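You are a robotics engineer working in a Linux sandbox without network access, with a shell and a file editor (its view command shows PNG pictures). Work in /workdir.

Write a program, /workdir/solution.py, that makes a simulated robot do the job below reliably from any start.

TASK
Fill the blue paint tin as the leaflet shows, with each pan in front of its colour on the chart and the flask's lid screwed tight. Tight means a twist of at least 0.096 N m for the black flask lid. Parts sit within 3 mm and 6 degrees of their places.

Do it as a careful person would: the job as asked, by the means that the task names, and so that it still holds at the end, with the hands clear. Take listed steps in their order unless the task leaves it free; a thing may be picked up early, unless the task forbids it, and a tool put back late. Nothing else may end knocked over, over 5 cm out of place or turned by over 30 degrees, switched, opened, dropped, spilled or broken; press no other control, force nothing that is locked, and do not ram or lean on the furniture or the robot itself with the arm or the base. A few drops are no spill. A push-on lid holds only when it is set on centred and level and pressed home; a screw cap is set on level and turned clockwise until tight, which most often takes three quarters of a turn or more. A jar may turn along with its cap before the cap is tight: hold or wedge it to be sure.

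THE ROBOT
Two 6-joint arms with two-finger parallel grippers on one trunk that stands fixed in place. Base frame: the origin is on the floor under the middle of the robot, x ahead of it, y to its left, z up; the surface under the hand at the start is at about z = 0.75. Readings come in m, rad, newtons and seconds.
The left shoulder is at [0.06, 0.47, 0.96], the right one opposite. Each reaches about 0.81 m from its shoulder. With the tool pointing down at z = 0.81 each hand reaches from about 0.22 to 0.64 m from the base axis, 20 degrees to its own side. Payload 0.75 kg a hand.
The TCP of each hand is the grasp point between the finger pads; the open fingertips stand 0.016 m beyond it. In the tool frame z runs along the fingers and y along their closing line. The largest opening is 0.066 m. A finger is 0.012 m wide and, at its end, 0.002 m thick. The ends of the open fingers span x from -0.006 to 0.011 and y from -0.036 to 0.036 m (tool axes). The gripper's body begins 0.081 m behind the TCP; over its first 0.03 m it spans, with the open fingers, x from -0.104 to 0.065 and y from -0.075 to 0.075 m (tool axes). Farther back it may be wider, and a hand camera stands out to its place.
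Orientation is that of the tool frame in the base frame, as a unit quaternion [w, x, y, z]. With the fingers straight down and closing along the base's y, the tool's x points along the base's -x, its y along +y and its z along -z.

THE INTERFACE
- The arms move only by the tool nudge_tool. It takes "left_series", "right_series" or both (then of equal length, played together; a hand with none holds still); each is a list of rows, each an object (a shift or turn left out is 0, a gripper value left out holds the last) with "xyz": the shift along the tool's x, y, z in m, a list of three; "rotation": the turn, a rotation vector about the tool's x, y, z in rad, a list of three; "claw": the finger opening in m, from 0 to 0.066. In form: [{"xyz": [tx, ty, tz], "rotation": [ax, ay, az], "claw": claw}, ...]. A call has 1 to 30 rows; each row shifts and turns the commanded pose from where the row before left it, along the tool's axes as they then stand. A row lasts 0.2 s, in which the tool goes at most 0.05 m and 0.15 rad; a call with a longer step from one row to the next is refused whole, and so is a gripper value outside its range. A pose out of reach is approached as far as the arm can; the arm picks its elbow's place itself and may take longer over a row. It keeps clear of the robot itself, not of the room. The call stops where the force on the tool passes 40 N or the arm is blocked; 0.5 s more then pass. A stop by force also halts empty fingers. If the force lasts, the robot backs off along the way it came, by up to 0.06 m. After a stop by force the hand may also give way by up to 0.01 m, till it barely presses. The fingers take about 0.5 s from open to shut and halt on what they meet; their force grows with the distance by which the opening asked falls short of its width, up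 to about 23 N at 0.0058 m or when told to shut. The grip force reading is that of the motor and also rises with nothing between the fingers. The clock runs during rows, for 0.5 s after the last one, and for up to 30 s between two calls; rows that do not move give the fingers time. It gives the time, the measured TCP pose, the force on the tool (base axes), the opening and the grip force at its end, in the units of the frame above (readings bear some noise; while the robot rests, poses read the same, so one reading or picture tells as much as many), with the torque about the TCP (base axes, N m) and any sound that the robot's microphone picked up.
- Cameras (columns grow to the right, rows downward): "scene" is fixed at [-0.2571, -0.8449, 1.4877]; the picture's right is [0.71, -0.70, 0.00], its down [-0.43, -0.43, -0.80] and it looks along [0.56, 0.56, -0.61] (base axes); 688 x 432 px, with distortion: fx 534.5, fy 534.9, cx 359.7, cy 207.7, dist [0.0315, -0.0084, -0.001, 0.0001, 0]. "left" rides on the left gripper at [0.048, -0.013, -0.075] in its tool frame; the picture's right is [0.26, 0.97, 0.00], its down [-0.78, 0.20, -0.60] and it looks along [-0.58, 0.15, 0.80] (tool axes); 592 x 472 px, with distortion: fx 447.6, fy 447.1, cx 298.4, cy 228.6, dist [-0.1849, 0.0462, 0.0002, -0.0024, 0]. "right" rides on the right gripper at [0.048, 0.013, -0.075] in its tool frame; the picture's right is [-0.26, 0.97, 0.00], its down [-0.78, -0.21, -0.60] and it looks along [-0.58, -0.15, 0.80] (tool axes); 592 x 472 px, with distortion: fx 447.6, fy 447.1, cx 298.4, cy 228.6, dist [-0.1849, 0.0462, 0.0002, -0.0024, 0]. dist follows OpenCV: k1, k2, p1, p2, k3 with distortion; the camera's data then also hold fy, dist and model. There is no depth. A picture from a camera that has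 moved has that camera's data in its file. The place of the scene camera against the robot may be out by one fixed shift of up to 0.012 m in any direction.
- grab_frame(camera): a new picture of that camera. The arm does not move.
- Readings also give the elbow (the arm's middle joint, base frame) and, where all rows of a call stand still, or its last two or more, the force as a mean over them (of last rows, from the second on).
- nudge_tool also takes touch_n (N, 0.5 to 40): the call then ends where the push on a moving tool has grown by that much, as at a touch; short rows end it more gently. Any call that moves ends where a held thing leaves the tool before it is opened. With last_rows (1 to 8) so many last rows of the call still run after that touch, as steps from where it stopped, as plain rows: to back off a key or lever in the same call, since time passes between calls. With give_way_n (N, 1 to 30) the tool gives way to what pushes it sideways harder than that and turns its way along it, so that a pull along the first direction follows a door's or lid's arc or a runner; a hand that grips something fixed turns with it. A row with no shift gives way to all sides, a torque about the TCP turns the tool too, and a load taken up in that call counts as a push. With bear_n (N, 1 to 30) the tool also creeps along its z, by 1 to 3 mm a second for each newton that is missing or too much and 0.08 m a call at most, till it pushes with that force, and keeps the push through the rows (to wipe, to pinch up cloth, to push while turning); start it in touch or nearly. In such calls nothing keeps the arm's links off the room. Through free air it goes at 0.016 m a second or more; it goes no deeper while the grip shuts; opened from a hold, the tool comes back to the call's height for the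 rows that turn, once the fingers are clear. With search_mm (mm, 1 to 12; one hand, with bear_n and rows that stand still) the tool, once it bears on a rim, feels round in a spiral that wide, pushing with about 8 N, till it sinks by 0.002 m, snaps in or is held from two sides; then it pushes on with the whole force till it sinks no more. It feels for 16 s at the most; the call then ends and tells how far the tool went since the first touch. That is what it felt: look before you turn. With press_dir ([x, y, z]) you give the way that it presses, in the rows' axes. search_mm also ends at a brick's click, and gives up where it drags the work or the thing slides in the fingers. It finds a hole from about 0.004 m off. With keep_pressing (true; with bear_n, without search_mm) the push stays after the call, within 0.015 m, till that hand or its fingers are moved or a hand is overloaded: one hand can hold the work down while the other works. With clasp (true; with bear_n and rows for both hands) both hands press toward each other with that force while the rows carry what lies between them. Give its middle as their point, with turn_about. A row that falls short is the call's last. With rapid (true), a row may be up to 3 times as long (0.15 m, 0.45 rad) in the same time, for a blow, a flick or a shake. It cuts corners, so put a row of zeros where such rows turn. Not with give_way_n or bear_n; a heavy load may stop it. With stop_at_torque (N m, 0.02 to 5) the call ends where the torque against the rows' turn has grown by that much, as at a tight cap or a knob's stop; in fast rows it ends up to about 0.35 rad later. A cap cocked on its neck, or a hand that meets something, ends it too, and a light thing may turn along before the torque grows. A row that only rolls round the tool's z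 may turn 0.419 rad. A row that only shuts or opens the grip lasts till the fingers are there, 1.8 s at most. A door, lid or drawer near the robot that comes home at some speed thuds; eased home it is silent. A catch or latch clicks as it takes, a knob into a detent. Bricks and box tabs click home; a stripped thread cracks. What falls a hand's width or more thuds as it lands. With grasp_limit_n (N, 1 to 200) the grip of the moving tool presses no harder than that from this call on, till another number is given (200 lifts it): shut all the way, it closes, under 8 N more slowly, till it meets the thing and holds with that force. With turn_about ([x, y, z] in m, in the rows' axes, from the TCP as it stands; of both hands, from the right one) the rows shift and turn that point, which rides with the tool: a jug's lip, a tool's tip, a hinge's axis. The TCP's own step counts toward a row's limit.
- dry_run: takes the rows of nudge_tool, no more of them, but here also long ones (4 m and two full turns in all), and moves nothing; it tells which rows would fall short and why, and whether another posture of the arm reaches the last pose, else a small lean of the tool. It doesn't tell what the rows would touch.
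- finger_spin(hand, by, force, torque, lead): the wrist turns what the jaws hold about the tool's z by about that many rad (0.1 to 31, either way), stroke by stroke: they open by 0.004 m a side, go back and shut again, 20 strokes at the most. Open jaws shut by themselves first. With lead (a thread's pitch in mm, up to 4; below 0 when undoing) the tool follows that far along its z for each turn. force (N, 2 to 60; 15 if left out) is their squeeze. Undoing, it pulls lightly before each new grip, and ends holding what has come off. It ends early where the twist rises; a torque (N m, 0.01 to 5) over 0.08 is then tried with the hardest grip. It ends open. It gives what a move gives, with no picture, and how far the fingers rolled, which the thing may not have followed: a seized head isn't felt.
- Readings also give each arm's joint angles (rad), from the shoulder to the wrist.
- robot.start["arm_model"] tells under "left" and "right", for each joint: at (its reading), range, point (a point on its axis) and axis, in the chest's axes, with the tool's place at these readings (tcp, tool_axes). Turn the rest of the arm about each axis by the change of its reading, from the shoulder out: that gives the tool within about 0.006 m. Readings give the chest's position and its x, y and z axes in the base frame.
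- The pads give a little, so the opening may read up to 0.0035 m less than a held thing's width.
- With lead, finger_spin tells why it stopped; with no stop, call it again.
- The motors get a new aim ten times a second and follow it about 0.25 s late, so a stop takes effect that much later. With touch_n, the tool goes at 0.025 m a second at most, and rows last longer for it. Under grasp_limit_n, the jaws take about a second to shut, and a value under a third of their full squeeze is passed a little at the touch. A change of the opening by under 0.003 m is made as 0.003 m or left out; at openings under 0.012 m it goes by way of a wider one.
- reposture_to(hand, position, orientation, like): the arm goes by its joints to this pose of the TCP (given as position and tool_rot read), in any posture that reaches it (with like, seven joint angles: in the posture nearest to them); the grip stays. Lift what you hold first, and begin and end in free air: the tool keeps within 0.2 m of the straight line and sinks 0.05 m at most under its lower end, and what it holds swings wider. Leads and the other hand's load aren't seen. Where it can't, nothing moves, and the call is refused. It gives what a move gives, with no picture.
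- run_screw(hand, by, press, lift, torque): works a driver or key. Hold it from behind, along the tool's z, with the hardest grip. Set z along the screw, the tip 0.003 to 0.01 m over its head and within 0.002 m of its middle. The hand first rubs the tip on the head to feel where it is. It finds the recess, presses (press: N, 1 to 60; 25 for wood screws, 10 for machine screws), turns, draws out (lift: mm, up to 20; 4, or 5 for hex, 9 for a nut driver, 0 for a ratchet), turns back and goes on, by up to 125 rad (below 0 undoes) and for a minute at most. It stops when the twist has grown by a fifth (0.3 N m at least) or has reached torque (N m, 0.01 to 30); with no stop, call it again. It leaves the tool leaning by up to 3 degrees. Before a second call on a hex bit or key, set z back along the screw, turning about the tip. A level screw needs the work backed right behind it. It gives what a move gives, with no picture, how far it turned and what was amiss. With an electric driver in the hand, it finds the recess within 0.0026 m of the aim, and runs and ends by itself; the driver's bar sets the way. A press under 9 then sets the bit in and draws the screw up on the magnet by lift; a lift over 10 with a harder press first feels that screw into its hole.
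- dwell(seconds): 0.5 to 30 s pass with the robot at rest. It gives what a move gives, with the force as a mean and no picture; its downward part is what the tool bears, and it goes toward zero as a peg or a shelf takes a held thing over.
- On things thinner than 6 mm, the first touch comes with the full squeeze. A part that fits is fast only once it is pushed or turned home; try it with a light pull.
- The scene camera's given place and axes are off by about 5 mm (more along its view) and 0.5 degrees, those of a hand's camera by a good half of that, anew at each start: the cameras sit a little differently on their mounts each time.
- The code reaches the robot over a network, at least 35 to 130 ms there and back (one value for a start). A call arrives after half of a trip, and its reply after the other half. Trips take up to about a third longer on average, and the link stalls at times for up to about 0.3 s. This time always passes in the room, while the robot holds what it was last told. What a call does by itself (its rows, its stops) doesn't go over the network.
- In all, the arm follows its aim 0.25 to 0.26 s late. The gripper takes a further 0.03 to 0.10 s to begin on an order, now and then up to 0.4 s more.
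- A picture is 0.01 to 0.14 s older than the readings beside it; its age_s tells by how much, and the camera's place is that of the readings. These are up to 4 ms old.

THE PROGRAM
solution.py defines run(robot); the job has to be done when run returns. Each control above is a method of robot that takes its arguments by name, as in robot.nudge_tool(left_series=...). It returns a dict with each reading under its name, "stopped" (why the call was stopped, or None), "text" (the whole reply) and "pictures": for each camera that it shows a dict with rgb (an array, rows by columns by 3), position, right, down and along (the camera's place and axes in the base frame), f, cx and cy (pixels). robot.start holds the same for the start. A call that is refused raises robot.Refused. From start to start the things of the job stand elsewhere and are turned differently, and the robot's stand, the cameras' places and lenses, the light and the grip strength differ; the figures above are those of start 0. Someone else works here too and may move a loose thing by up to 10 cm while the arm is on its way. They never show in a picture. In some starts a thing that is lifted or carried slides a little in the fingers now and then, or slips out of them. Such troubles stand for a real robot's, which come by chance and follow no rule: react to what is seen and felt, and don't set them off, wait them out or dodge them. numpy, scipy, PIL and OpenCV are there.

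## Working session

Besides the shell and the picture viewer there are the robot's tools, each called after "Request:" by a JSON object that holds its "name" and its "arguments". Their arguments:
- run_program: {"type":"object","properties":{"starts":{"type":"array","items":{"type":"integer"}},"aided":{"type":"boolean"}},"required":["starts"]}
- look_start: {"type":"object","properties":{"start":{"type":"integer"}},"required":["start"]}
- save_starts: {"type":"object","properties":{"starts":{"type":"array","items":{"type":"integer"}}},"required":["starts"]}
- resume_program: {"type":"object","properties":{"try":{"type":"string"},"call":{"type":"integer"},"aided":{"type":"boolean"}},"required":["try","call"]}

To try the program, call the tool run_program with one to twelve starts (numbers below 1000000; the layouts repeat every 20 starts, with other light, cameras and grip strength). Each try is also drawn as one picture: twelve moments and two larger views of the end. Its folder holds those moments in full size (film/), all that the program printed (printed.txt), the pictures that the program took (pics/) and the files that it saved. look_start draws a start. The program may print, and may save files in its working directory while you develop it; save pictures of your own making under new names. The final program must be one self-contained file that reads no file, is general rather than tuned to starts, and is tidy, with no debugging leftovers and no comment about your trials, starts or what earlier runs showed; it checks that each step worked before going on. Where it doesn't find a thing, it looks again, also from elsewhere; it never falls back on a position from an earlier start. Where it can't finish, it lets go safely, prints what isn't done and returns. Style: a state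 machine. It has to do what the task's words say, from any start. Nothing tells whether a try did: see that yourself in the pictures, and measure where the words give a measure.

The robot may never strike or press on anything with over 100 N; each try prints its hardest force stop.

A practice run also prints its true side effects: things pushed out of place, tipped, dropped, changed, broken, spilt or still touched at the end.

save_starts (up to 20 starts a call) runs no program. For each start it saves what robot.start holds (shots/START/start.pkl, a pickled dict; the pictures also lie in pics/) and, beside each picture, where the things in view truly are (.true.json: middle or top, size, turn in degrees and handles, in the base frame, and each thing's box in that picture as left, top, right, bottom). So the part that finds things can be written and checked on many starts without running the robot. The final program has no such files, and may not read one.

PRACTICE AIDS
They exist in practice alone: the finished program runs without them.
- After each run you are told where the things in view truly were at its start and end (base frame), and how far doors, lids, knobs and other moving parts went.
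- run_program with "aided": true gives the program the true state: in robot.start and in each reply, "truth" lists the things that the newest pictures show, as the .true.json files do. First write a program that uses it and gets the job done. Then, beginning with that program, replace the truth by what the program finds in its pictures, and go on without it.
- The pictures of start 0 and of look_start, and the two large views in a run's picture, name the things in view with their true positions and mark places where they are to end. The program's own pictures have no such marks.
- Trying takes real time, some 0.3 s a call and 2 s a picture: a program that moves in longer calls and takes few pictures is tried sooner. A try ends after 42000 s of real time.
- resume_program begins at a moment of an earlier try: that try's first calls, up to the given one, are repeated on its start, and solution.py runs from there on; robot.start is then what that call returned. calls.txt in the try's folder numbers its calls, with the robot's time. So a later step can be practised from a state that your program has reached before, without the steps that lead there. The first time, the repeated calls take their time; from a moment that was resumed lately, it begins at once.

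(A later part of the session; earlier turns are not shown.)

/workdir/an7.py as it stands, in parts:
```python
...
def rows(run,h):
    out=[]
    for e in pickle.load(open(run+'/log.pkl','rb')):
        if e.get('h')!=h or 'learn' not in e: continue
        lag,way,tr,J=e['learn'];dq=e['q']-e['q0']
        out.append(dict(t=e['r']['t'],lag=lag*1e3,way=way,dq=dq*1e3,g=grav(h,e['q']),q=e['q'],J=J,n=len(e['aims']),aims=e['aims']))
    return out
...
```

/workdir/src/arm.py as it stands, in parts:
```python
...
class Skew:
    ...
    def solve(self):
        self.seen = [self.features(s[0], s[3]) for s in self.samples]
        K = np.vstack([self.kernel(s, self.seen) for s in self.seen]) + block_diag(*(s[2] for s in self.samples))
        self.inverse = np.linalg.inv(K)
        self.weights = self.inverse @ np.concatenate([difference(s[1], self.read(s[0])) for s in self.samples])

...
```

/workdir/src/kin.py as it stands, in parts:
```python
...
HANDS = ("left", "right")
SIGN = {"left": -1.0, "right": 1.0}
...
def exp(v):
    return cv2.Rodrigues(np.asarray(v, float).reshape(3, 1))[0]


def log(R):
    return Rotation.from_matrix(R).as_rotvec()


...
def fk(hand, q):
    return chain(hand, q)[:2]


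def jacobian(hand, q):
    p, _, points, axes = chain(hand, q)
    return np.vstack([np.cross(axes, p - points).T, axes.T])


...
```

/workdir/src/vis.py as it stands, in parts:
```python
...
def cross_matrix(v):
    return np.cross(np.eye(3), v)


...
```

```bash
cd /workdir && cat > an8.py <<'E'
from an7 import *
np.set_printoptions(precision=1,suppress=True,linewidth=220)
for h in HANDS:
    D=rows(sys.argv[1],h)
    L=np.array([d['lag'] for d in D]);W=np.array([d['way'] for d in D]);Q=np.array([d['dq'] for d in D]);G=np.array([d['g'] for d in D])
    R=np.full(L.shape,np.nan)
    for j in range(6):
        ok=(abs(W[:,j])>=1)&(Q[:,j]*W[:,j]>1.5)
        X=np.c_[np.ones(len(L)),G[:,j],-W[:,j],-W[:,j]*abs(G[:,j])]
        if j in(0,5): X=X[:,[0,2]]
        c=np.linalg.lstsq(X[ok],L[ok,j],rcond=None)[0]
        R[ok,j]=(L[:,j]-X@c)[ok]
        print(h,j+1,ok.sum(),'/',len(ok),c,'rms %.1f'%np.nanstd(R[:,j]),'g range',G[:,j].min().round(2),G[:,j].max().round(2))
    if len(sys.argv)>2:
      for d,r in zip(D,R):
        print('%5.0f'%d['t'],'n%2d'%d['n'],'q3 %.2f'%d['q'][2],'g2 %.1f'%d['g'][1],'dq',' '.join('%6.1f'%x for x in d['dq']),'| lag',' '.join('%5.1f'%x for x in d['lag']),'| res',' '.join('%5.1f'%x for x in r))
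E
python3 an8.py runs/012_start2 1 | awk 'NR<=95'
```

```text
left 1 77 / 133 [-0.4  3. ] rms 4.1 g range 0.0 0.0
left 2 102 / 133 [-17.3   3.6   8.3   0.6] rms 3.2 g range 1.76 8.9
left 3 100 / 133 [-10.7   2.   24.   -5.2] rms 7.3 g range 2.33 3.65
left 4 82 / 133 [  1.7   3.3   2.9 -13. ] rms 5.2 g range -0.22 0.01
left 5 96 / 133 [  6.3  29.    3.5 -13.2] rms 4.9 g range -0.2 0.18
left 6 93 / 133 [-1.3  3.6] rms 4.0 g range -0.0 0.0
    8 n16 q3 1.88 g2 2.2 dq -676.4 -645.2  380.9    8.0  225.5 -670.5 | lag  -3.0   1.5  -3.5   9.7  -2.7   0.6 | res  -5.7   1.3   6.1  10.8  -6.0  -1.7
   10 n 8 q3 1.43 g2 4.8 dq  704.9  471.3 -452.4  -18.0   -1.7  699.5 | lag  -6.1 -14.4  19.7   3.0  -8.2  -5.8 | res  -2.7  -3.0  17.6  -1.6   nan  -0.9
   13 n 8 q3 0.81 g2 7.5 dq  116.3  577.8 -612.7    3.8   34.4  119.1 | lag  -5.9  -7.3  13.8  -2.7  -5.9  -5.2 | res  -2.5  -4.1  11.7  -1.5  -8.6  -0.3
   16 n 9 q3 1.16 g2 7.4 dq -238.3   -6.8  346.3   14.3 -295.2 -956.3 | lag   3.1  -6.4  -7.3  -0.5   2.4   2.0 | res   0.4   nan   2.9   0.7  -5.8  -0.3
   18 n 7 q3 1.40 g2 6.6 dq -246.4 -141.6  237.0   47.5  116.7  146.8 | lag   0.5  21.7 -13.5   4.1   0.7  -6.3 | res  -2.2   2.9  -1.6   4.9   1.1  -1.3
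   23 n17 q3 1.91 g2 2.2 dq -336.2 -896.9  513.5  -51.9  162.5  -17.7 | lag  -8.7  -2.0   4.4   6.9  -8.4  -9.4 | res -11.4  -2.2  14.2   2.3 -10.7 -11.7
   62 n 7 q3 1.59 g2 4.1 dq  604.4  351.6 -322.4    0.4   -8.8  609.6 | lag -13.8 -10.7  13.0   4.9  -2.6 -11.7 | res -10.4   2.7  10.8   nan   nan  -6.8
   66 n18 q3 0.74 g2 8.8 dq  185.6 1101.0 -843.5  202.0 -539.0 -1457.2 | lag  -3.2  10.9 -21.5  -8.1  21.4  13.6 | res   0.3  10.0 -23.1  -8.3   nan  11.3
   68 n 4 q3 0.77 g2 8.9 dq   -6.9   33.3   27.9   21.0  -79.3  -48.3 | lag   4.4   6.3 -25.0  -6.7  15.7   7.8 | res   1.7   5.3 -16.2  -6.9   3.1   5.5
   70 n 3 q3 0.76 g2 8.9 dq   -3.4   22.1  -13.8    2.0   -4.0    1.3 | lag   2.6   7.1 -19.1  -5.5  20.8  -0.9 | res  -0.1   6.0 -20.8  -5.7   8.2   nan
   71 n 2 q3 0.77 g2 8.9 dq    1.4   -2.5   12.5   -2.3   -7.9   -2.1 | lag  -4.4  17.9 -23.0  -3.2  14.7   4.8 | res   nan -10.8 -14.0  -5.3   2.1   nan
   77 n16 q3 1.83 g2 6.3 dq -426.0 -587.0 1061.9  445.8 -426.7 -861.6 | lag   4.6  -0.4  -6.2  15.8   1.5  -8.7 | res   2.0   nan   8.3  14.9  -8.9 -11.0
   79 n 3 q3 1.81 g2 6.4 dq    2.6   30.4  -18.5   -0.5    0.4  -12.1 | lag  -2.0  -6.0   3.0  -0.2   7.7  10.1 | res   1.5   0.4  -1.3   nan   nan   7.8
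   80 n 2 q3 1.80 g2 6.4 dq   -0.3    4.3   -3.7    3.7    0.3   -6.6 | lag   6.2  -5.4   2.4  -2.3   9.3  10.8 | res   nan   1.0  -2.0  -3.2   nan   8.5
   85 n 2 q3 1.80 g2 6.4 dq   -1.3   -2.9    0.4   -5.9    8.7    5.2 | lag  -1.7  17.9 -10.7   1.8  10.4   1.2 | res   nan  -0.4   nan   0.7   6.6   nan
   86 n 2 q3 1.80 g2 6.4 dq    4.0   -6.9   -0.5   -1.5   -6.3   -2.6 | lag  -0.1  17.3 -11.4  -2.8   7.4   7.3 | res   3.3  -1.0   nan   nan  -2.9   5.0
   91 n 2 q3 1.81 g2 6.4 dq   -1.2  -11.1   -2.2    5.7    4.4   -7.4 | lag  -0.4  17.7   3.1   4.0   7.7  -0.4 | res   nan  -0.5  -1.3   3.1   3.8  -2.7
   98 n 2 q3 1.80 g2 6.4 dq   -0.2  -51.0   -4.6  -46.5   43.7   60.2 | lag   1.9  14.8   5.0   5.1   7.2  -3.7 | res   nan  -3.1   0.9   4.1   2.5   1.2
  104 n29 q3 1.56 g2 6.8 dq   -9.2   89.5 -245.9 -624.2  380.2 3509.8 | lag  -3.1  -7.0   8.1   8.6   3.3 -10.0 | res   nan  -1.8   4.3   4.1   1.2  -5.1
  107 n 4 q3 1.56 g2 6.9 dq    5.7   58.2   -0.0    0.7  -58.6    3.8 | lag  -4.7  -5.5 -11.7  13.1   8.6  -8.2 | res  -1.2  -0.6   nan   nan   0.5  -3.3
  108 n 3 q3 1.57 g2 6.9 dq    5.2   20.4   10.4   -7.3  -36.4   -0.9 | lag  -2.1  -7.5  -8.6   8.7  -0.1   2.7 | res   1.3  -2.7   6.2   4.1  -8.4   nan
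  110 n 2 q3 1.56 g2 7.0 dq   -0.2    5.4   -4.8   -0.0    5.4   -1.2 | lag   6.6  -2.9   2.0   4.6   1.0   2.5 | res   nan   1.9  -2.4   nan  -1.1   nan
  111 n 2 q3 1.56 g2 6.9 dq   -1.2   -1.1    1.3    0.4    6.2   -1.2 | lag   7.2  18.3 -12.9   3.4   6.0   1.2 | res   nan   nan   nan   nan   3.9   nan
  121 n34 q3 1.53 g2 7.0 dq  169.2  -56.2  -36.5   55.4  -65.1 -2882.1 | lag  -1.1  -5.6 -12.1  -1.1   8.2  10.1 | res   2.3   nan   nan  -0.2  -2.8   7.8
  122 n 3 q3 1.52 g2 7.1 dq    4.4   27.6   -8.5  -21.7   -3.4    9.8 | lag  -4.2  -8.2  11.7   8.2   1.6 -10.4 | res  -0.8  -3.9   8.2   3.9   nan  -5.5
  124 n 2 q3 1.50 g2 7.1 dq    2.0    5.3  -14.4   -2.6    7.6    6.2 | lag  -3.6  -3.7   1.4   6.3   8.0  -7.4 | res  -0.2   0.5  -2.1   2.0   2.4  -2.5
  125 n 2 q3 1.51 g2 7.1 dq   -0.1   -0.3    4.4    2.6   -3.6    1.6 | lag  -1.7  19.6 -12.8   2.3   7.2   3.4 | res   nan   nan   0.2   3.4  -3.7   nan
  132 n 2 q3 1.50 g2 7.1 dq   -0.2  -39.5  -12.1   -4.8   46.8    8.0 | lag   3.1  19.4   4.8   3.7   0.6  -1.4 | res   nan  -1.6   1.4  -0.8  -4.6   3.5
  138 n25 q3 1.89 g2 2.1 dq -555.6 -1056.7  386.0  -17.4  778.1 1037.5 | lag -15.6  -1.2   0.8  10.2  -7.4 -18.2 | res -18.3  -1.0  10.6   5.7  -9.7   nan
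  259 n 7 q3 1.58 g2 4.0 dq  640.6  353.6 -308.7   -5.6  -14.6  649.1 | lag  -4.7 -13.5  22.2   1.9  -9.2  -4.5 | res  -1.3   0.0  20.1   nan   nan   0.4
  263 n16 q3 1.91 g2 5.6 dq -280.2  472.6  325.5   11.3 -812.8 -1875.9 | lag   9.4  -6.4   2.2   8.6   6.9  -1.0 | res   6.7   2.4   nan   9.8  -1.2  -3.3
  265 n 2 q3 1.92 g2 5.6 dq  -17.9   -4.7   10.0   -7.9    2.0  -12.4 | lag   4.9  15.7 -14.5  15.1   1.2  -8.0 | res   2.2   1.0   1.5  10.5   nan -10.3
  267 n 5 q3 1.94 g2 5.7 dq   -0.2   65.3   19.5   -5.8  -85.5    4.4 | lag  -4.1  -6.3 -13.6  11.2   9.6  -9.8 | res   nan   2.2   3.9   6.6   1.7  -4.9
  269 n 3 q3 1.94 g2 5.7 dq    8.8   28.3    1.6    0.2  -31.0    7.1 | lag   0.5  -4.1 -16.2   3.2  12.8  -5.3 | res   3.9   4.3   1.8   nan   4.9  -0.4
  274 n14 q3 1.37 g2 7.5 dq  264.8  229.6 -573.6   39.5  197.9  264.6 | lag  -3.0  -7.1   4.8  -1.0  -2.4  -7.9 | res   0.4  -4.0   nan  -0.0   nan  -3.0
  276 n 3 q3 1.34 g2 7.6 dq    4.8   21.1  -28.7    0.6   -1.7    9.6 | lag  -4.0  -3.6   2.5  -2.9  10.2   0.1 | res  -0.6  -0.8  -0.4   nan  -0.9   5.0
  277 n 2 q3 1.34 g2 7.6 dq    1.4   -0.4    1.7    2.6   -4.4   -0.0 | lag  -3.6  16.7 -13.8  -1.7   9.2   6.3 | res   nan   nan  -2.0  -0.7  -1.9   nan
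  278 n 2 q3 1.34 g2 7.6 dq    0.4    0.0    5.3   -3.3   -0.2   -7.4 | lag   3.0  14.9 -12.9  -1.6  10.0   4.4 | res   nan   nan  -1.1   nan   nan   2.1
  284 n 2 q3 1.35 g2 7.6 dq   -2.1    0.1   -0.5    8.6   -0.4    6.1 | lag   4.9  27.7 -12.6   2.0   9.5   2.1 | res   2.3   nan   nan   3.0   nan   7.0
  285 n 2 q3 1.35 g2 7.6 dq   -0.6   -6.9   -0.1  -10.5   -1.4   -2.1 | lag   0.5  27.4 -12.0   1.1   8.9   7.3 | res   nan   4.2   nan  -3.3   nan   5.0
  286 n 2 q3 1.35 g2 7.6 dq    1.8   -1.6   -0.4   -0.8    3.4   -0.2 | lag  -1.0  28.7 -12.6  -8.9  12.4   8.0 | res   nan   5.6   nan   nan   nan   nan
  291 n 2 q3 1.34 g2 7.6 dq   -0.7   -7.8   -6.6   -0.5   -2.9   -0.7 | lag  -5.9  24.2  -0.9   7.8  11.4 -10.4 | res   nan   1.0  -3.9   nan   0.3   nan
  292 n 2 q3 1.34 g2 7.6 dq    4.3   -0.6   -1.0  -10.9    0.9   12.3 | lag  -2.5   2.0 -15.5  -0.5  12.5  -1.8 | res   0.9   nan   nan  -4.8   nan   3.1
  293 n 2 q3 1.34 g2 7.6 dq   -0.6   -0.1   -0.0    5.9   -3.3   -5.6 | lag   6.1  -0.9 -17.4  -3.0   9.6   1.6 | res   nan   nan   nan  -1.9  -1.5  -0.7
  299 n 2 q3 1.35 g2 7.6 dq   -3.1   -3.2   -6.5    8.0   -0.4   -8.8 | lag   4.4  27.1  -5.7   0.4  13.9   2.6 | res   1.7   4.0  -8.7   1.4   nan   0.3
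  305 n 6 q3 1.36 g2 7.5 dq    1.6  -40.3    4.2   -6.1   13.4    1.1 | lag   3.5  -7.9  -6.5  -1.5   2.6   5.5 | res   nan   nan   5.1  -5.8   nan   nan
  307 n 3 q3 1.37 g2 7.5 dq   -1.6   22.0   11.6    5.4  -31.1   -4.0 | lag   5.3  -6.6  -3.0  -2.4  -3.6   3.2 | res   2.6  -3.5   9.0  -1.4 -14.7   0.9
  313 n 2 q3 1.36 g2 7.5 dq   -1.0  -41.8   -1.7   -0.4   52.1   -1.0 | lag   2.5  17.8  11.1   2.4   0.2  -6.4 | res   nan  -4.9   8.1   nan  -4.9   nan
  319 n25 q3 1.91 g2 1.9 dq -590.7 -1162.3  550.4  -24.5  716.6 1006.0 | lag  -4.1   5.2  -4.0   9.4  -6.3  -3.7 | res  -6.8   6.0   5.9   4.9  -8.6   nan
  417 n 7 q3 1.60 g2 3.9 dq  623.8  363.4 -309.4   -8.5  -23.1  621.6 | lag  -0.3 -15.4  19.3  -0.6  -6.2  -1.2 | res   3.1  -1.5  17.2   nan   nan   3.7
  421 n16 q3 1.68 g2 6.4 dq -379.5  625.9   75.7   12.2 -705.1 -1843.4 | lag   7.1  -2.9   2.8   8.5   8.4   3.5 | res   4.4   3.4   nan   9.7   0.8   1.2
  423 n 4 q3 1.68 g2 6.5 dq   -3.3   61.1    4.9   -8.1  -70.9   -0.7 | lag   5.1   1.0 -19.2  14.7  13.4  -7.8 | res   2.5   7.0  -3.7  10.1   5.6   nan
  425 n 3 q3 1.70 g2 6.5 dq    1.7   15.9   13.4   -5.7  -31.4    6.8 | lag  -0.6  -2.6 -17.0  11.1  12.5  -6.3 | res   2.8   3.4  -1.0   6.5   4.7  -1.4
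  426 n 2 q3 1.70 g2 6.5 dq    3.8   -0.8    2.2    0.4   -0.6    3.2 | lag   2.4  -4.5 -15.4   4.1  12.8   1.6 | res   nan   nan   0.6   nan   nan   nan
  427 n 2 q3 1.70 g2 6.5 dq    0.0    0.3    0.8    3.6   -7.4   -2.1 | lag   8.6  -5.2   4.3   5.9   5.9   3.2 | res   nan   nan   nan   7.1  -2.1   0.9
  433 n16 q3 1.16 g2 8.0 dq  403.2  209.8 -538.4   22.1  174.1  277.2 | lag   1.8  -5.1  -4.9  -2.0   3.4  -3.3 | res   5.2  -3.4   nan  -0.9   nan   1.6
  434 n 3 q3 1.14 g2 8.1 dq   -0.1   22.1  -20.7    1.3   -7.1    5.5 | lag  -1.4   0.6  -4.1  -4.8  14.1  -0.1 | res   nan   2.0  -6.7   nan   3.0   4.8
  436 n 2 q3 1.14 g2 8.1 dq    1.7   -0.2    0.6    0.5   -2.7   -3.5 | lag  -1.7  22.1 -23.4  -6.3  14.5   5.8 | res   1.7   nan   nan   nan   3.3   3.5
  437 n 2 q3 1.15 g2 8.1 dq   -0.1   -0.3    8.3   -0.0   -4.9   -0.1 | lag  -2.6  22.1 -19.2  -7.6  11.0   2.8 | res   nan   nan  -8.4   nan  -0.2   nan
  443 n 2 q3 1.15 g2 8.0 dq    0.2  -26.7  -13.7   -1.8   49.5    0.4 | lag   3.9  27.5  -1.9   2.6   4.2  -3.4 | res   nan   2.6  -4.4  -1.7  -1.2   nan
  450 n25 q3 1.82 g2 5.9 dq -179.7 -382.9  669.8  -22.7 -169.6 2382.9 | lag   4.0  13.0 -12.5   5.2   5.0  -7.2 | res   1.3  -3.2   2.5   0.6  -3.5  -2.2
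  452 n 5 q3 1.81 g2 6.2 dq    1.4   86.6  -11.1    2.4  -66.3    3.4 | lag  -4.3 -10.2   9.3   9.1   0.0  -6.7 | res   nan  -3.0   4.3   nan  -8.1  -1.7
  454 n 3 q3 1.80 g2 6.2 dq    1.9   29.3   -4.7   -0.6  -19.6    0.2 | lag  -4.7  -7.9   5.7  11.0   4.0  -8.3 | res  -1.2  -0.9   0.5   nan  -4.0   nan
  462 n30 q3 1.04 g2 8.3 dq  204.1  325.0 -758.2    1.7  272.1 -2366.0 | lag  -1.2  -5.3  -7.8  -2.2   2.3   0.9 | res   2.2  -4.4   nan   nan   nan  -1.4
  464 n 2 q3 1.01 g2 8.3 dq   -3.0   27.9  -32.5   11.3   18.0   10.6 | lag   5.3   0.5  -5.0  -3.4  12.1  -1.3 | res   2.6   1.2  -7.4  -2.3   6.4   3.6
  471 n 2 q3 0.98 g2 8.3 dq    0.0  -13.1  -34.5   -1.1   58.3    0.6 | lag   3.0  36.3 -17.1  -1.5  17.4  -3.2 | res   nan  10.0 -19.3   nan  12.6   nan
  477 n25 q3 1.93 g2 1.8 dq -679.5 -1398.5  948.8  -10.2  530.6  909.3 | lag  -6.2  -8.9   1.3   9.4  -5.1  -4.3 | res  -8.9  -7.3  11.1   4.9  -7.7   nan
  512 n 7 q3 1.60 g2 4.0 dq  627.1  403.7 -326.7   -7.6  -23.9  619.1 | lag  -4.8 -11.3  17.2   0.1  -7.4  -6.9 | res  -1.4   2.4  15.1   nan   nan  -2.0
  517 n17 q3 1.34 g2 7.4 dq -400.4  791.9 -266.3    5.8 -541.1 -1965.3 | lag   6.4  -5.8   5.8   6.4   3.9   6.9 | res   3.7  -2.4   2.6   7.6  -3.9   4.6
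  518 n 2 q3 1.26 g2 7.6 dq  -19.3   35.2  -71.7   -8.1   39.4  -47.1 | lag   4.5  -3.4   0.8  11.0   6.2  -2.3 | res   1.9  -0.6  -2.2   6.4   4.2  -4.6
  521 n 4 q3 1.28 g2 7.6 dq    2.1   43.7   20.0    2.1  -67.9    7.6 | lag  -0.1  -2.7 -14.3   6.6   8.3  -3.1 | res   3.3   0.0  -1.7   7.8   0.5   1.8
  522 n 3 q3 1.30 g2 7.7 dq   -0.7   22.0   10.1   -5.5  -31.3   -2.8 | lag   3.0  -2.1 -14.9   8.1   8.1  -1.8 | res   nan   0.5  -1.9   3.5   0.3   nan
  528 n16 q3 1.34 g2 7.5 dq  458.0  -76.1   47.2    2.1   30.5  470.5 | lag  -1.0  -1.6 -10.9  -2.8   9.3  -1.7 | res   2.4   nan   1.8  -1.6   nan   3.2
  530 n 3 q3 1.37 g2 7.4 dq   -4.5    0.1   30.5   23.4  -64.5  -18.2 | lag   6.6   2.0 -11.6  -7.7   5.3   7.0 | res   3.9   nan   1.3  -6.6  -3.6   4.7
  531 n 2 q3 1.37 g2 7.4 dq   -2.1    0.8   -0.8    0.5    4.6   -2.7 | lag   6.4   7.1 -10.5 -10.9   5.2   7.4 | res   3.7   nan   nan   nan   2.8   5.1
  532 n 2 q3 1.37 g2 7.4 dq   -0.4   -0.0    0.4    9.9   -1.4   -5.0 | lag   2.9  13.5 -12.5  -3.4   6.8   3.1 | res   nan   nan   nan  -2.4   nan   0.8
  537 n 2 q3 1.36 g2 7.4 dq   -0.8  -27.6  -12.4    0.3   46.0    0.1 | lag   3.4  23.5   2.2   1.9   2.3  -2.6 | res   nan   1.1  -1.2   nan  -0.1   nan
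  540 n 4 q3 1.30 g2 7.5 dq    7.9  -17.2  -61.4  -29.0   93.2   33.3 | lag  -3.9  19.9   1.7  -4.3   6.3  -6.0 | res  -0.5  -2.7  -1.3  -8.9   4.1  -1.1
  542 n 4 q3 1.33 g2 7.5 dq    2.8   34.1   31.0    5.8  -66.9   -2.2 | lag  -2.1  -3.8 -14.4  -7.9  10.8   4.5 | res   1.3  -0.7  -1.9  -6.7   2.7   2.2
  544 n 2 q3 1.33 g2 7.5 dq   -2.0    6.5   -2.3    2.8   -0.1   -3.7 | lag   4.4  -2.7  -7.0  -3.2  12.7   0.7 | res   1.7   0.5   nan   nan   nan   nan
  546 n 3 q3 1.33 g2 7.5 dq    1.4   24.4    4.3    0.1  -25.8    6.3 | lag  -1.1  -1.2 -19.8   0.3  17.5  -2.6 | res   nan   1.9  -6.9   nan   9.6   2.3
  549 n 6 q3 1.33 g2 7.5 dq   -5.4  -31.6    0.4    1.1   31.6   -8.2 | lag   2.3  -0.2 -15.2  -1.2   9.4   1.1 | res  -0.3   nan   nan   nan   nan  -1.2
  551 n 3 q3 1.36 g2 7.5 dq    0.4    2.2   29.2   14.0  -54.3   -8.6 | lag   6.6  -4.7 -13.2  -7.7   7.6   6.7 | res   nan  -1.4  -0.4  -6.6  -0.9   4.4
  552 n 2 q3 1.36 g2 7.5 dq   -2.8    1.9    0.3    3.3    1.1   -4.7 | lag   6.4  -4.9   6.7  -3.5   2.6   3.5 | res   3.8  -1.7   nan   nan   nan   1.2
  553 n 2 q3 1.36 g2 7.5 dq   -1.6    0.3    0.1   -1.1   -1.3    0.1 | lag   5.3  -5.3   7.5   0.8   0.1  -4.1 | res   2.7   nan   nan   nan   nan   nan
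  558 n 2 q3 1.34 g2 7.5 dq   -1.3  -32.8   -8.6    1.5   47.1    0.1 | lag   3.2  20.2   8.1   1.9   1.4  -4.5 | res   nan  -2.4   4.8   nan  -0.8   nan
  562 n 4 q3 1.30 g2 7.5 dq    4.4  -19.9  -41.0  -19.6   65.5   16.0 | lag  -3.6  21.4   6.5  -3.2   0.3  -7.5 | res  -0.2  -1.2   3.5  -7.8  -1.9  -2.6
  564 n 4 q3 1.33 g2 7.5 dq    1.6   37.5   28.7    4.8  -67.5   -4.4 | lag  -1.1  -2.9 -13.9  -7.2   7.0   1.7 | res   nan   0.2  -1.4  -6.0  -1.1  -0.6
  565 n 3 q3 1.33 g2 7.5 dq   -0.1   21.9    6.1    2.1  -25.3   -5.2 | lag   2.0  -5.2 -14.3   1.5   9.9  -2.7 | res   nan  -2.2  -1.4   nan   1.9   nan
```

```bash
cd /workdir && cat > an9.py <<'E'
from an7 import *
np.set_printoptions(precision=1,suppress=True,linewidth=220)
def design(h,d,useE,useA):
    q=d['aims'][-1];p,R=fk(h,q);Ji=np.linalg.inv(jacobian(h,q))
    A=np.eye(6);A[:3,3:]=-cross_matrix(p-np.array([0.35,0,0.85]))
    w=d['way'];g=d['g']
    return np.hstack([Ji@A*useE,np.eye(6)*useA,np.diag(g),-np.diag(w),-np.diag(w*abs(g)*[0,1,1,0,0,0])]),Ji
for h in HANDS:
  D=rows(sys.argv[1],h)
  for useE,useA in ((0,1),(1,0),(1,1)):
    X=[];y=[];jj=[];ii=[]
    for i,d in enumerate(D):
        ok=(abs(d['way'])>=1)&(d['dq']*d['way']>1.5)
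        H,Ji=design(h,d,useE,useA);X.append(H[ok]);y.append(d['lag'][ok]);jj.append(np.nonzero(ok)[0]);ii+=[i]*ok.sum()
    X=np.vstack(X);y=np.concatenate(y);jj=np.concatenate(jj);ii=np.array(ii)
    c=np.linalg.solve(X.T@X+1e-3*np.eye(X.shape[1]),X.T@y);r=y-X@c
    print(h,useE,useA,'rms',np.array([r[jj==j].std() for j in range(6)]));print(c.reshape(-1,6))
E
python3 an9.py runs/012_start2; python3 - <<'E'
import pickle
s=pickle.load(open('/workdir/shots/2/start.pkl','rb'))
print(s['text'])
E
```

```text
left 0 1 rms [4.1 3.2 7.3 5.2 4.9 4. ]
[[  0.    0.    0.    0.    0.    0. ]
 [ -0.4 -17.3 -10.7   1.7   6.2  -1.3]
 [  0.    3.6   2.    0.5  23.4  -0. ]
 [  3.    8.3  24.    2.6   2.9   3.6]
 [  0.    0.6  -5.2   0.    0.    0. ]]
left 1 0 rms [2.3 3.3 4.5 2.8 4.2 3.7]
[[  3.5  -4.1  10.5 -15.8 -14.6  -1.6]
 [  0.    0.    0.    0.    0.    0. ]
 [  0.    2.5   4.   -2.   -0.2   0. ]
 [  4.    2.4  13.9   1.5   2.    3.6]
 [  0.    1.4  -1.8   0.    0.    0. ]]
left 1 1 rms [2.2 3.1 4.4 2.8 4.1 3.7]
[[  3.1  -3.6   7.8 -14.4 -10.5  -1.5]
 [  1.   -7.9   5.9  -2.    3.3   2.2]
 [  0.    3.    1.3   6.3   1.7  -0. ]
 [  3.9   4.1  15.7   1.7   1.9   3.6]
 [  0.    1.2  -2.4   0.    0.    0. ]]
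right 0 1 rms [4.1 3.7 7.9 4.5 5.2 5.7]
[[  0.    0.    0.    0.    0.    0. ]
 [  0.1 -17.3  34.5   2.8   5.2   4.5]
 [  0.    4.  -12.9  51.7  31.1  -0. ]
 [  4.6   6.8  16.6  -0.3   1.4   5.5]
 [  0.    1.   -2.9   0.    0.    0. ]]
right 1 0 rms [3.8 3.2 6.4 2.9 4.8 4.6]
[[  2.6   3.8  10.4  14.7 -11.9  -0.3]
 [  0.    0.    0.    0.    0.    0. ]
 [  0.    2.8   2.4  14.   13.9  -0. ]
 [  5.8   2.3  17.4   0.1   0.8   5. ]
 [  0.    1.5  -3.    0.    0.    0. ]]
right 1 1 rms [3.8 3.2 6.3 2.9 4.7 4.7]
[[  2.    3.8   9.1  14.1 -10.5  -0.7]
 [ -0.6  -1.5   4.6  -0.7   3.4  -0. ]
 [  0.    2.9   0.2  17.8  11.5  -0. ]
 [  5.7   3.9  18.6   0.2   0.9   5.1]
 [  0.    1.3  -3.4   0.    0.    0. ]]
t: 0.0
left_position: [0.3198, 0.1504, 1.0025]
left_tool_rot: [-0.008, 0.001, 1.0, 0.01]
left_ft_force: [-0.2, 0.5, 0.0]
left_wrist_torque: [-0.04, 0.01, -0.02]
left_finger_gap: 0.0659
left_grip_force: 0.1
left_joint angles: [0.888, 0.206, 0.0, 1.497, 0.002, 1.464, 0.885]
left_elbow: [0.135, 0.377, 1.2419]
right_position: [0.3115, -0.1683, 1.0859]
right_tool_rot: [-0.007, -0.002, 1.0, -0.009]
right_ft_force: [0.9, -0.1, 1.2]
right_wrist_torque: [-0.01, 0.03, 0.02]
right_finger_gap: 0.0659
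right_grip_force: 0.0
right_joint angles: [0.876, 0.136, 0.0, 1.312, -0.002, 1.716, 0.873]
right_elbow: [0.124, -0.393, 1.2491]
chest position: [0.0001, 0.0001, 0.96]
chest axes: [[1.0, -0.0002, 0.0], [0.0002, 1.0, 0.0], [0.0, 0.0, 1.0]]
```

```bash
cd /workdir && cat > an10.py <<'E'
from an7 import *
from scipy.optimize import minimize
np.set_printoptions(precision=2,suppress=True,linewidth=220)
def design(h,d):
    q=d['aims'][-1];p,R=fk(h,q);Ji=np.linalg.inv(jacobian(h,q))
    A=np.eye(6);A[:3,3:]=-cross_matrix(p-np.array([0.35,0,0.85]))
    w=d['way'];g=d['g']
    return np.hstack([Ji@A,np.eye(6),np.diag(g),-np.diag(w),-np.diag(w*abs(g)*[0,1,1,0,0,0])]),Ji,A
DATA={h:[(d,)+design(h,d) for d in rows(sys.argv[1],h)] for h in HANDS}
def run(th,verbose=False):
    e=np.exp(th);nll=0;res=[]
    for h in HANDS:
        s=-SIGN[h]
        x=np.r_[3,-4*s,10,-15*s,-13,0, np.zeros(6), 0,2.7,3,10,10,0, 4.5,3,6,1,1.5,4.5, 0,1.4,1,0,0,0.]
        P=np.diag(np.r_[[4]*3,[4]*3,[2]*6,0,0.7,1,10,10,0, 1.5,2,2,1,1,1.5, 0,0.4,0.4,0,0,0]**2.)
        for d,H,Ji,A in DATA[h]:
            Ai=np.linalg.inv(A);tr=np.linalg.norm(d['dq'][:5])/1000
            P[:6,:6]+=Ai@np.diag([e[0]]*3+[e[1]]*3)**2@Ai.T
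            P[6:12,6:12]+=np.eye(6)*(e[2]**2+e[3]**2*tr)
            P[18:24,18:24]+=np.eye(6)*(e[4]**2*tr)
            ok=(abs(d['way'])>=1)&(d['dq']*d['way']>1.0)
            if not ok.any(): continue
            N=Ji@np.diag([e[5]]*3+[e[6]]*3)**2@Ji.T+np.diag(np.r_[e[7],e[8],e[9],[e[10]]*3]**2)
            S=(H@P@H.T+N)[ok][:,ok];r=(d['lag']-H@x)[ok];Si=np.linalg.inv(S)
            nll+=0.5*(r@Si@r+np.linalg.slogdet(S)[1])
            K=P@H[ok].T@Si;x=x+K@r;P=P-K@H[ok]@P
            f=np.full(6,np.nan);f[ok]=r;res.append(np.r_[f,d['J'][:3]@np.nan_to_num(f),ok.sum()])
            if verbose>1: print(h,d['t'],'n',d['n'],f,x[:6])
        if verbose: print(x.reshape(-1,6))
    if verbose: res=np.array(res);print('rms',np.sqrt(np.nanmean(res**2,0)),nll)
    return nll
if __name__=='__main__':
    th=np.log([0.1,0.3,0.3,1,0.5,0.5,1,1,1,1,1.5])
    run(th,1)
    r=minimize(run,th,method='L-BFGS-B',bounds=[(-5,3)]*len(th),options=dict(maxiter=30))
    print('Ewalk t,r | joint walk const,travel | fric walk | noise t,r | j1 j2 j3 wrist');print(np.exp(r.x));run(r.x,1)
E
OMP_NUM_THREADS=1 python3 an10.py runs/012_start2
```

```text
[[  2.55  -2.9    8.23 -14.21 -11.91  -2.78]
 [  0.47  -2.04  -0.71  -1.54   4.45   0.48]
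 [  0.     2.7    2.45  10.58   4.67   0.  ]
 [  4.22   3.92   5.07   1.98   1.57   2.61]
 [  0.     1.28   0.94   0.     0.     0.  ]]
[[  1.91   4.2   10.13  11.29 -10.03  -0.16]
 [ -0.57  -2.36   3.22   1.54   0.02  -0.11]
 [  0.     2.69   2.84  14.72  10.11   0.  ]
 [  5.48   0.6    5.51   0.2    1.04   5.16]
 [  0.     1.58   0.7    0.     0.     0.  ]]
rms [3.16 3.67 5.67 3.05 4.52 4.17 0.96 1.08 1.59 4.45] 1582.7431778363075
Ewalk t,r | joint walk const,travel | fric walk | noise t,r | j1 j2 j3 wrist
[0.01 0.24 0.02 0.05 0.14 0.61 1.82 0.96 1.75 1.02 1.18]
[[  2.58  -3.7    9.36 -15.46 -12.11  -4.18]
 [  0.16  -2.5    0.64  -1.63   1.78   1.71]
 [  0.     2.71   2.87   9.07   2.71   0.  ]
 [  4.03   2.53   4.92   1.51   1.98   3.03]
 [  0.     1.4    0.99   0.     0.     0.  ]]
[[  2.76   3.84  10.48  12.13 -10.15  -2.22]
 [  0.32  -1.61  -0.63   0.72  -0.4   -0.62]
 [  0.     2.89   3.19  12.79   8.61   0.  ]
 [  5.54   1.57   5.29   0.47   0.71   5.22]
 [  0.     1.5    0.61   0.     0.     0.  ]]
rms [2.87 3.57 5.54 2.94 4.37 3.94 0.91 1.01 1.56 4.45] 1505.0011526913763
```

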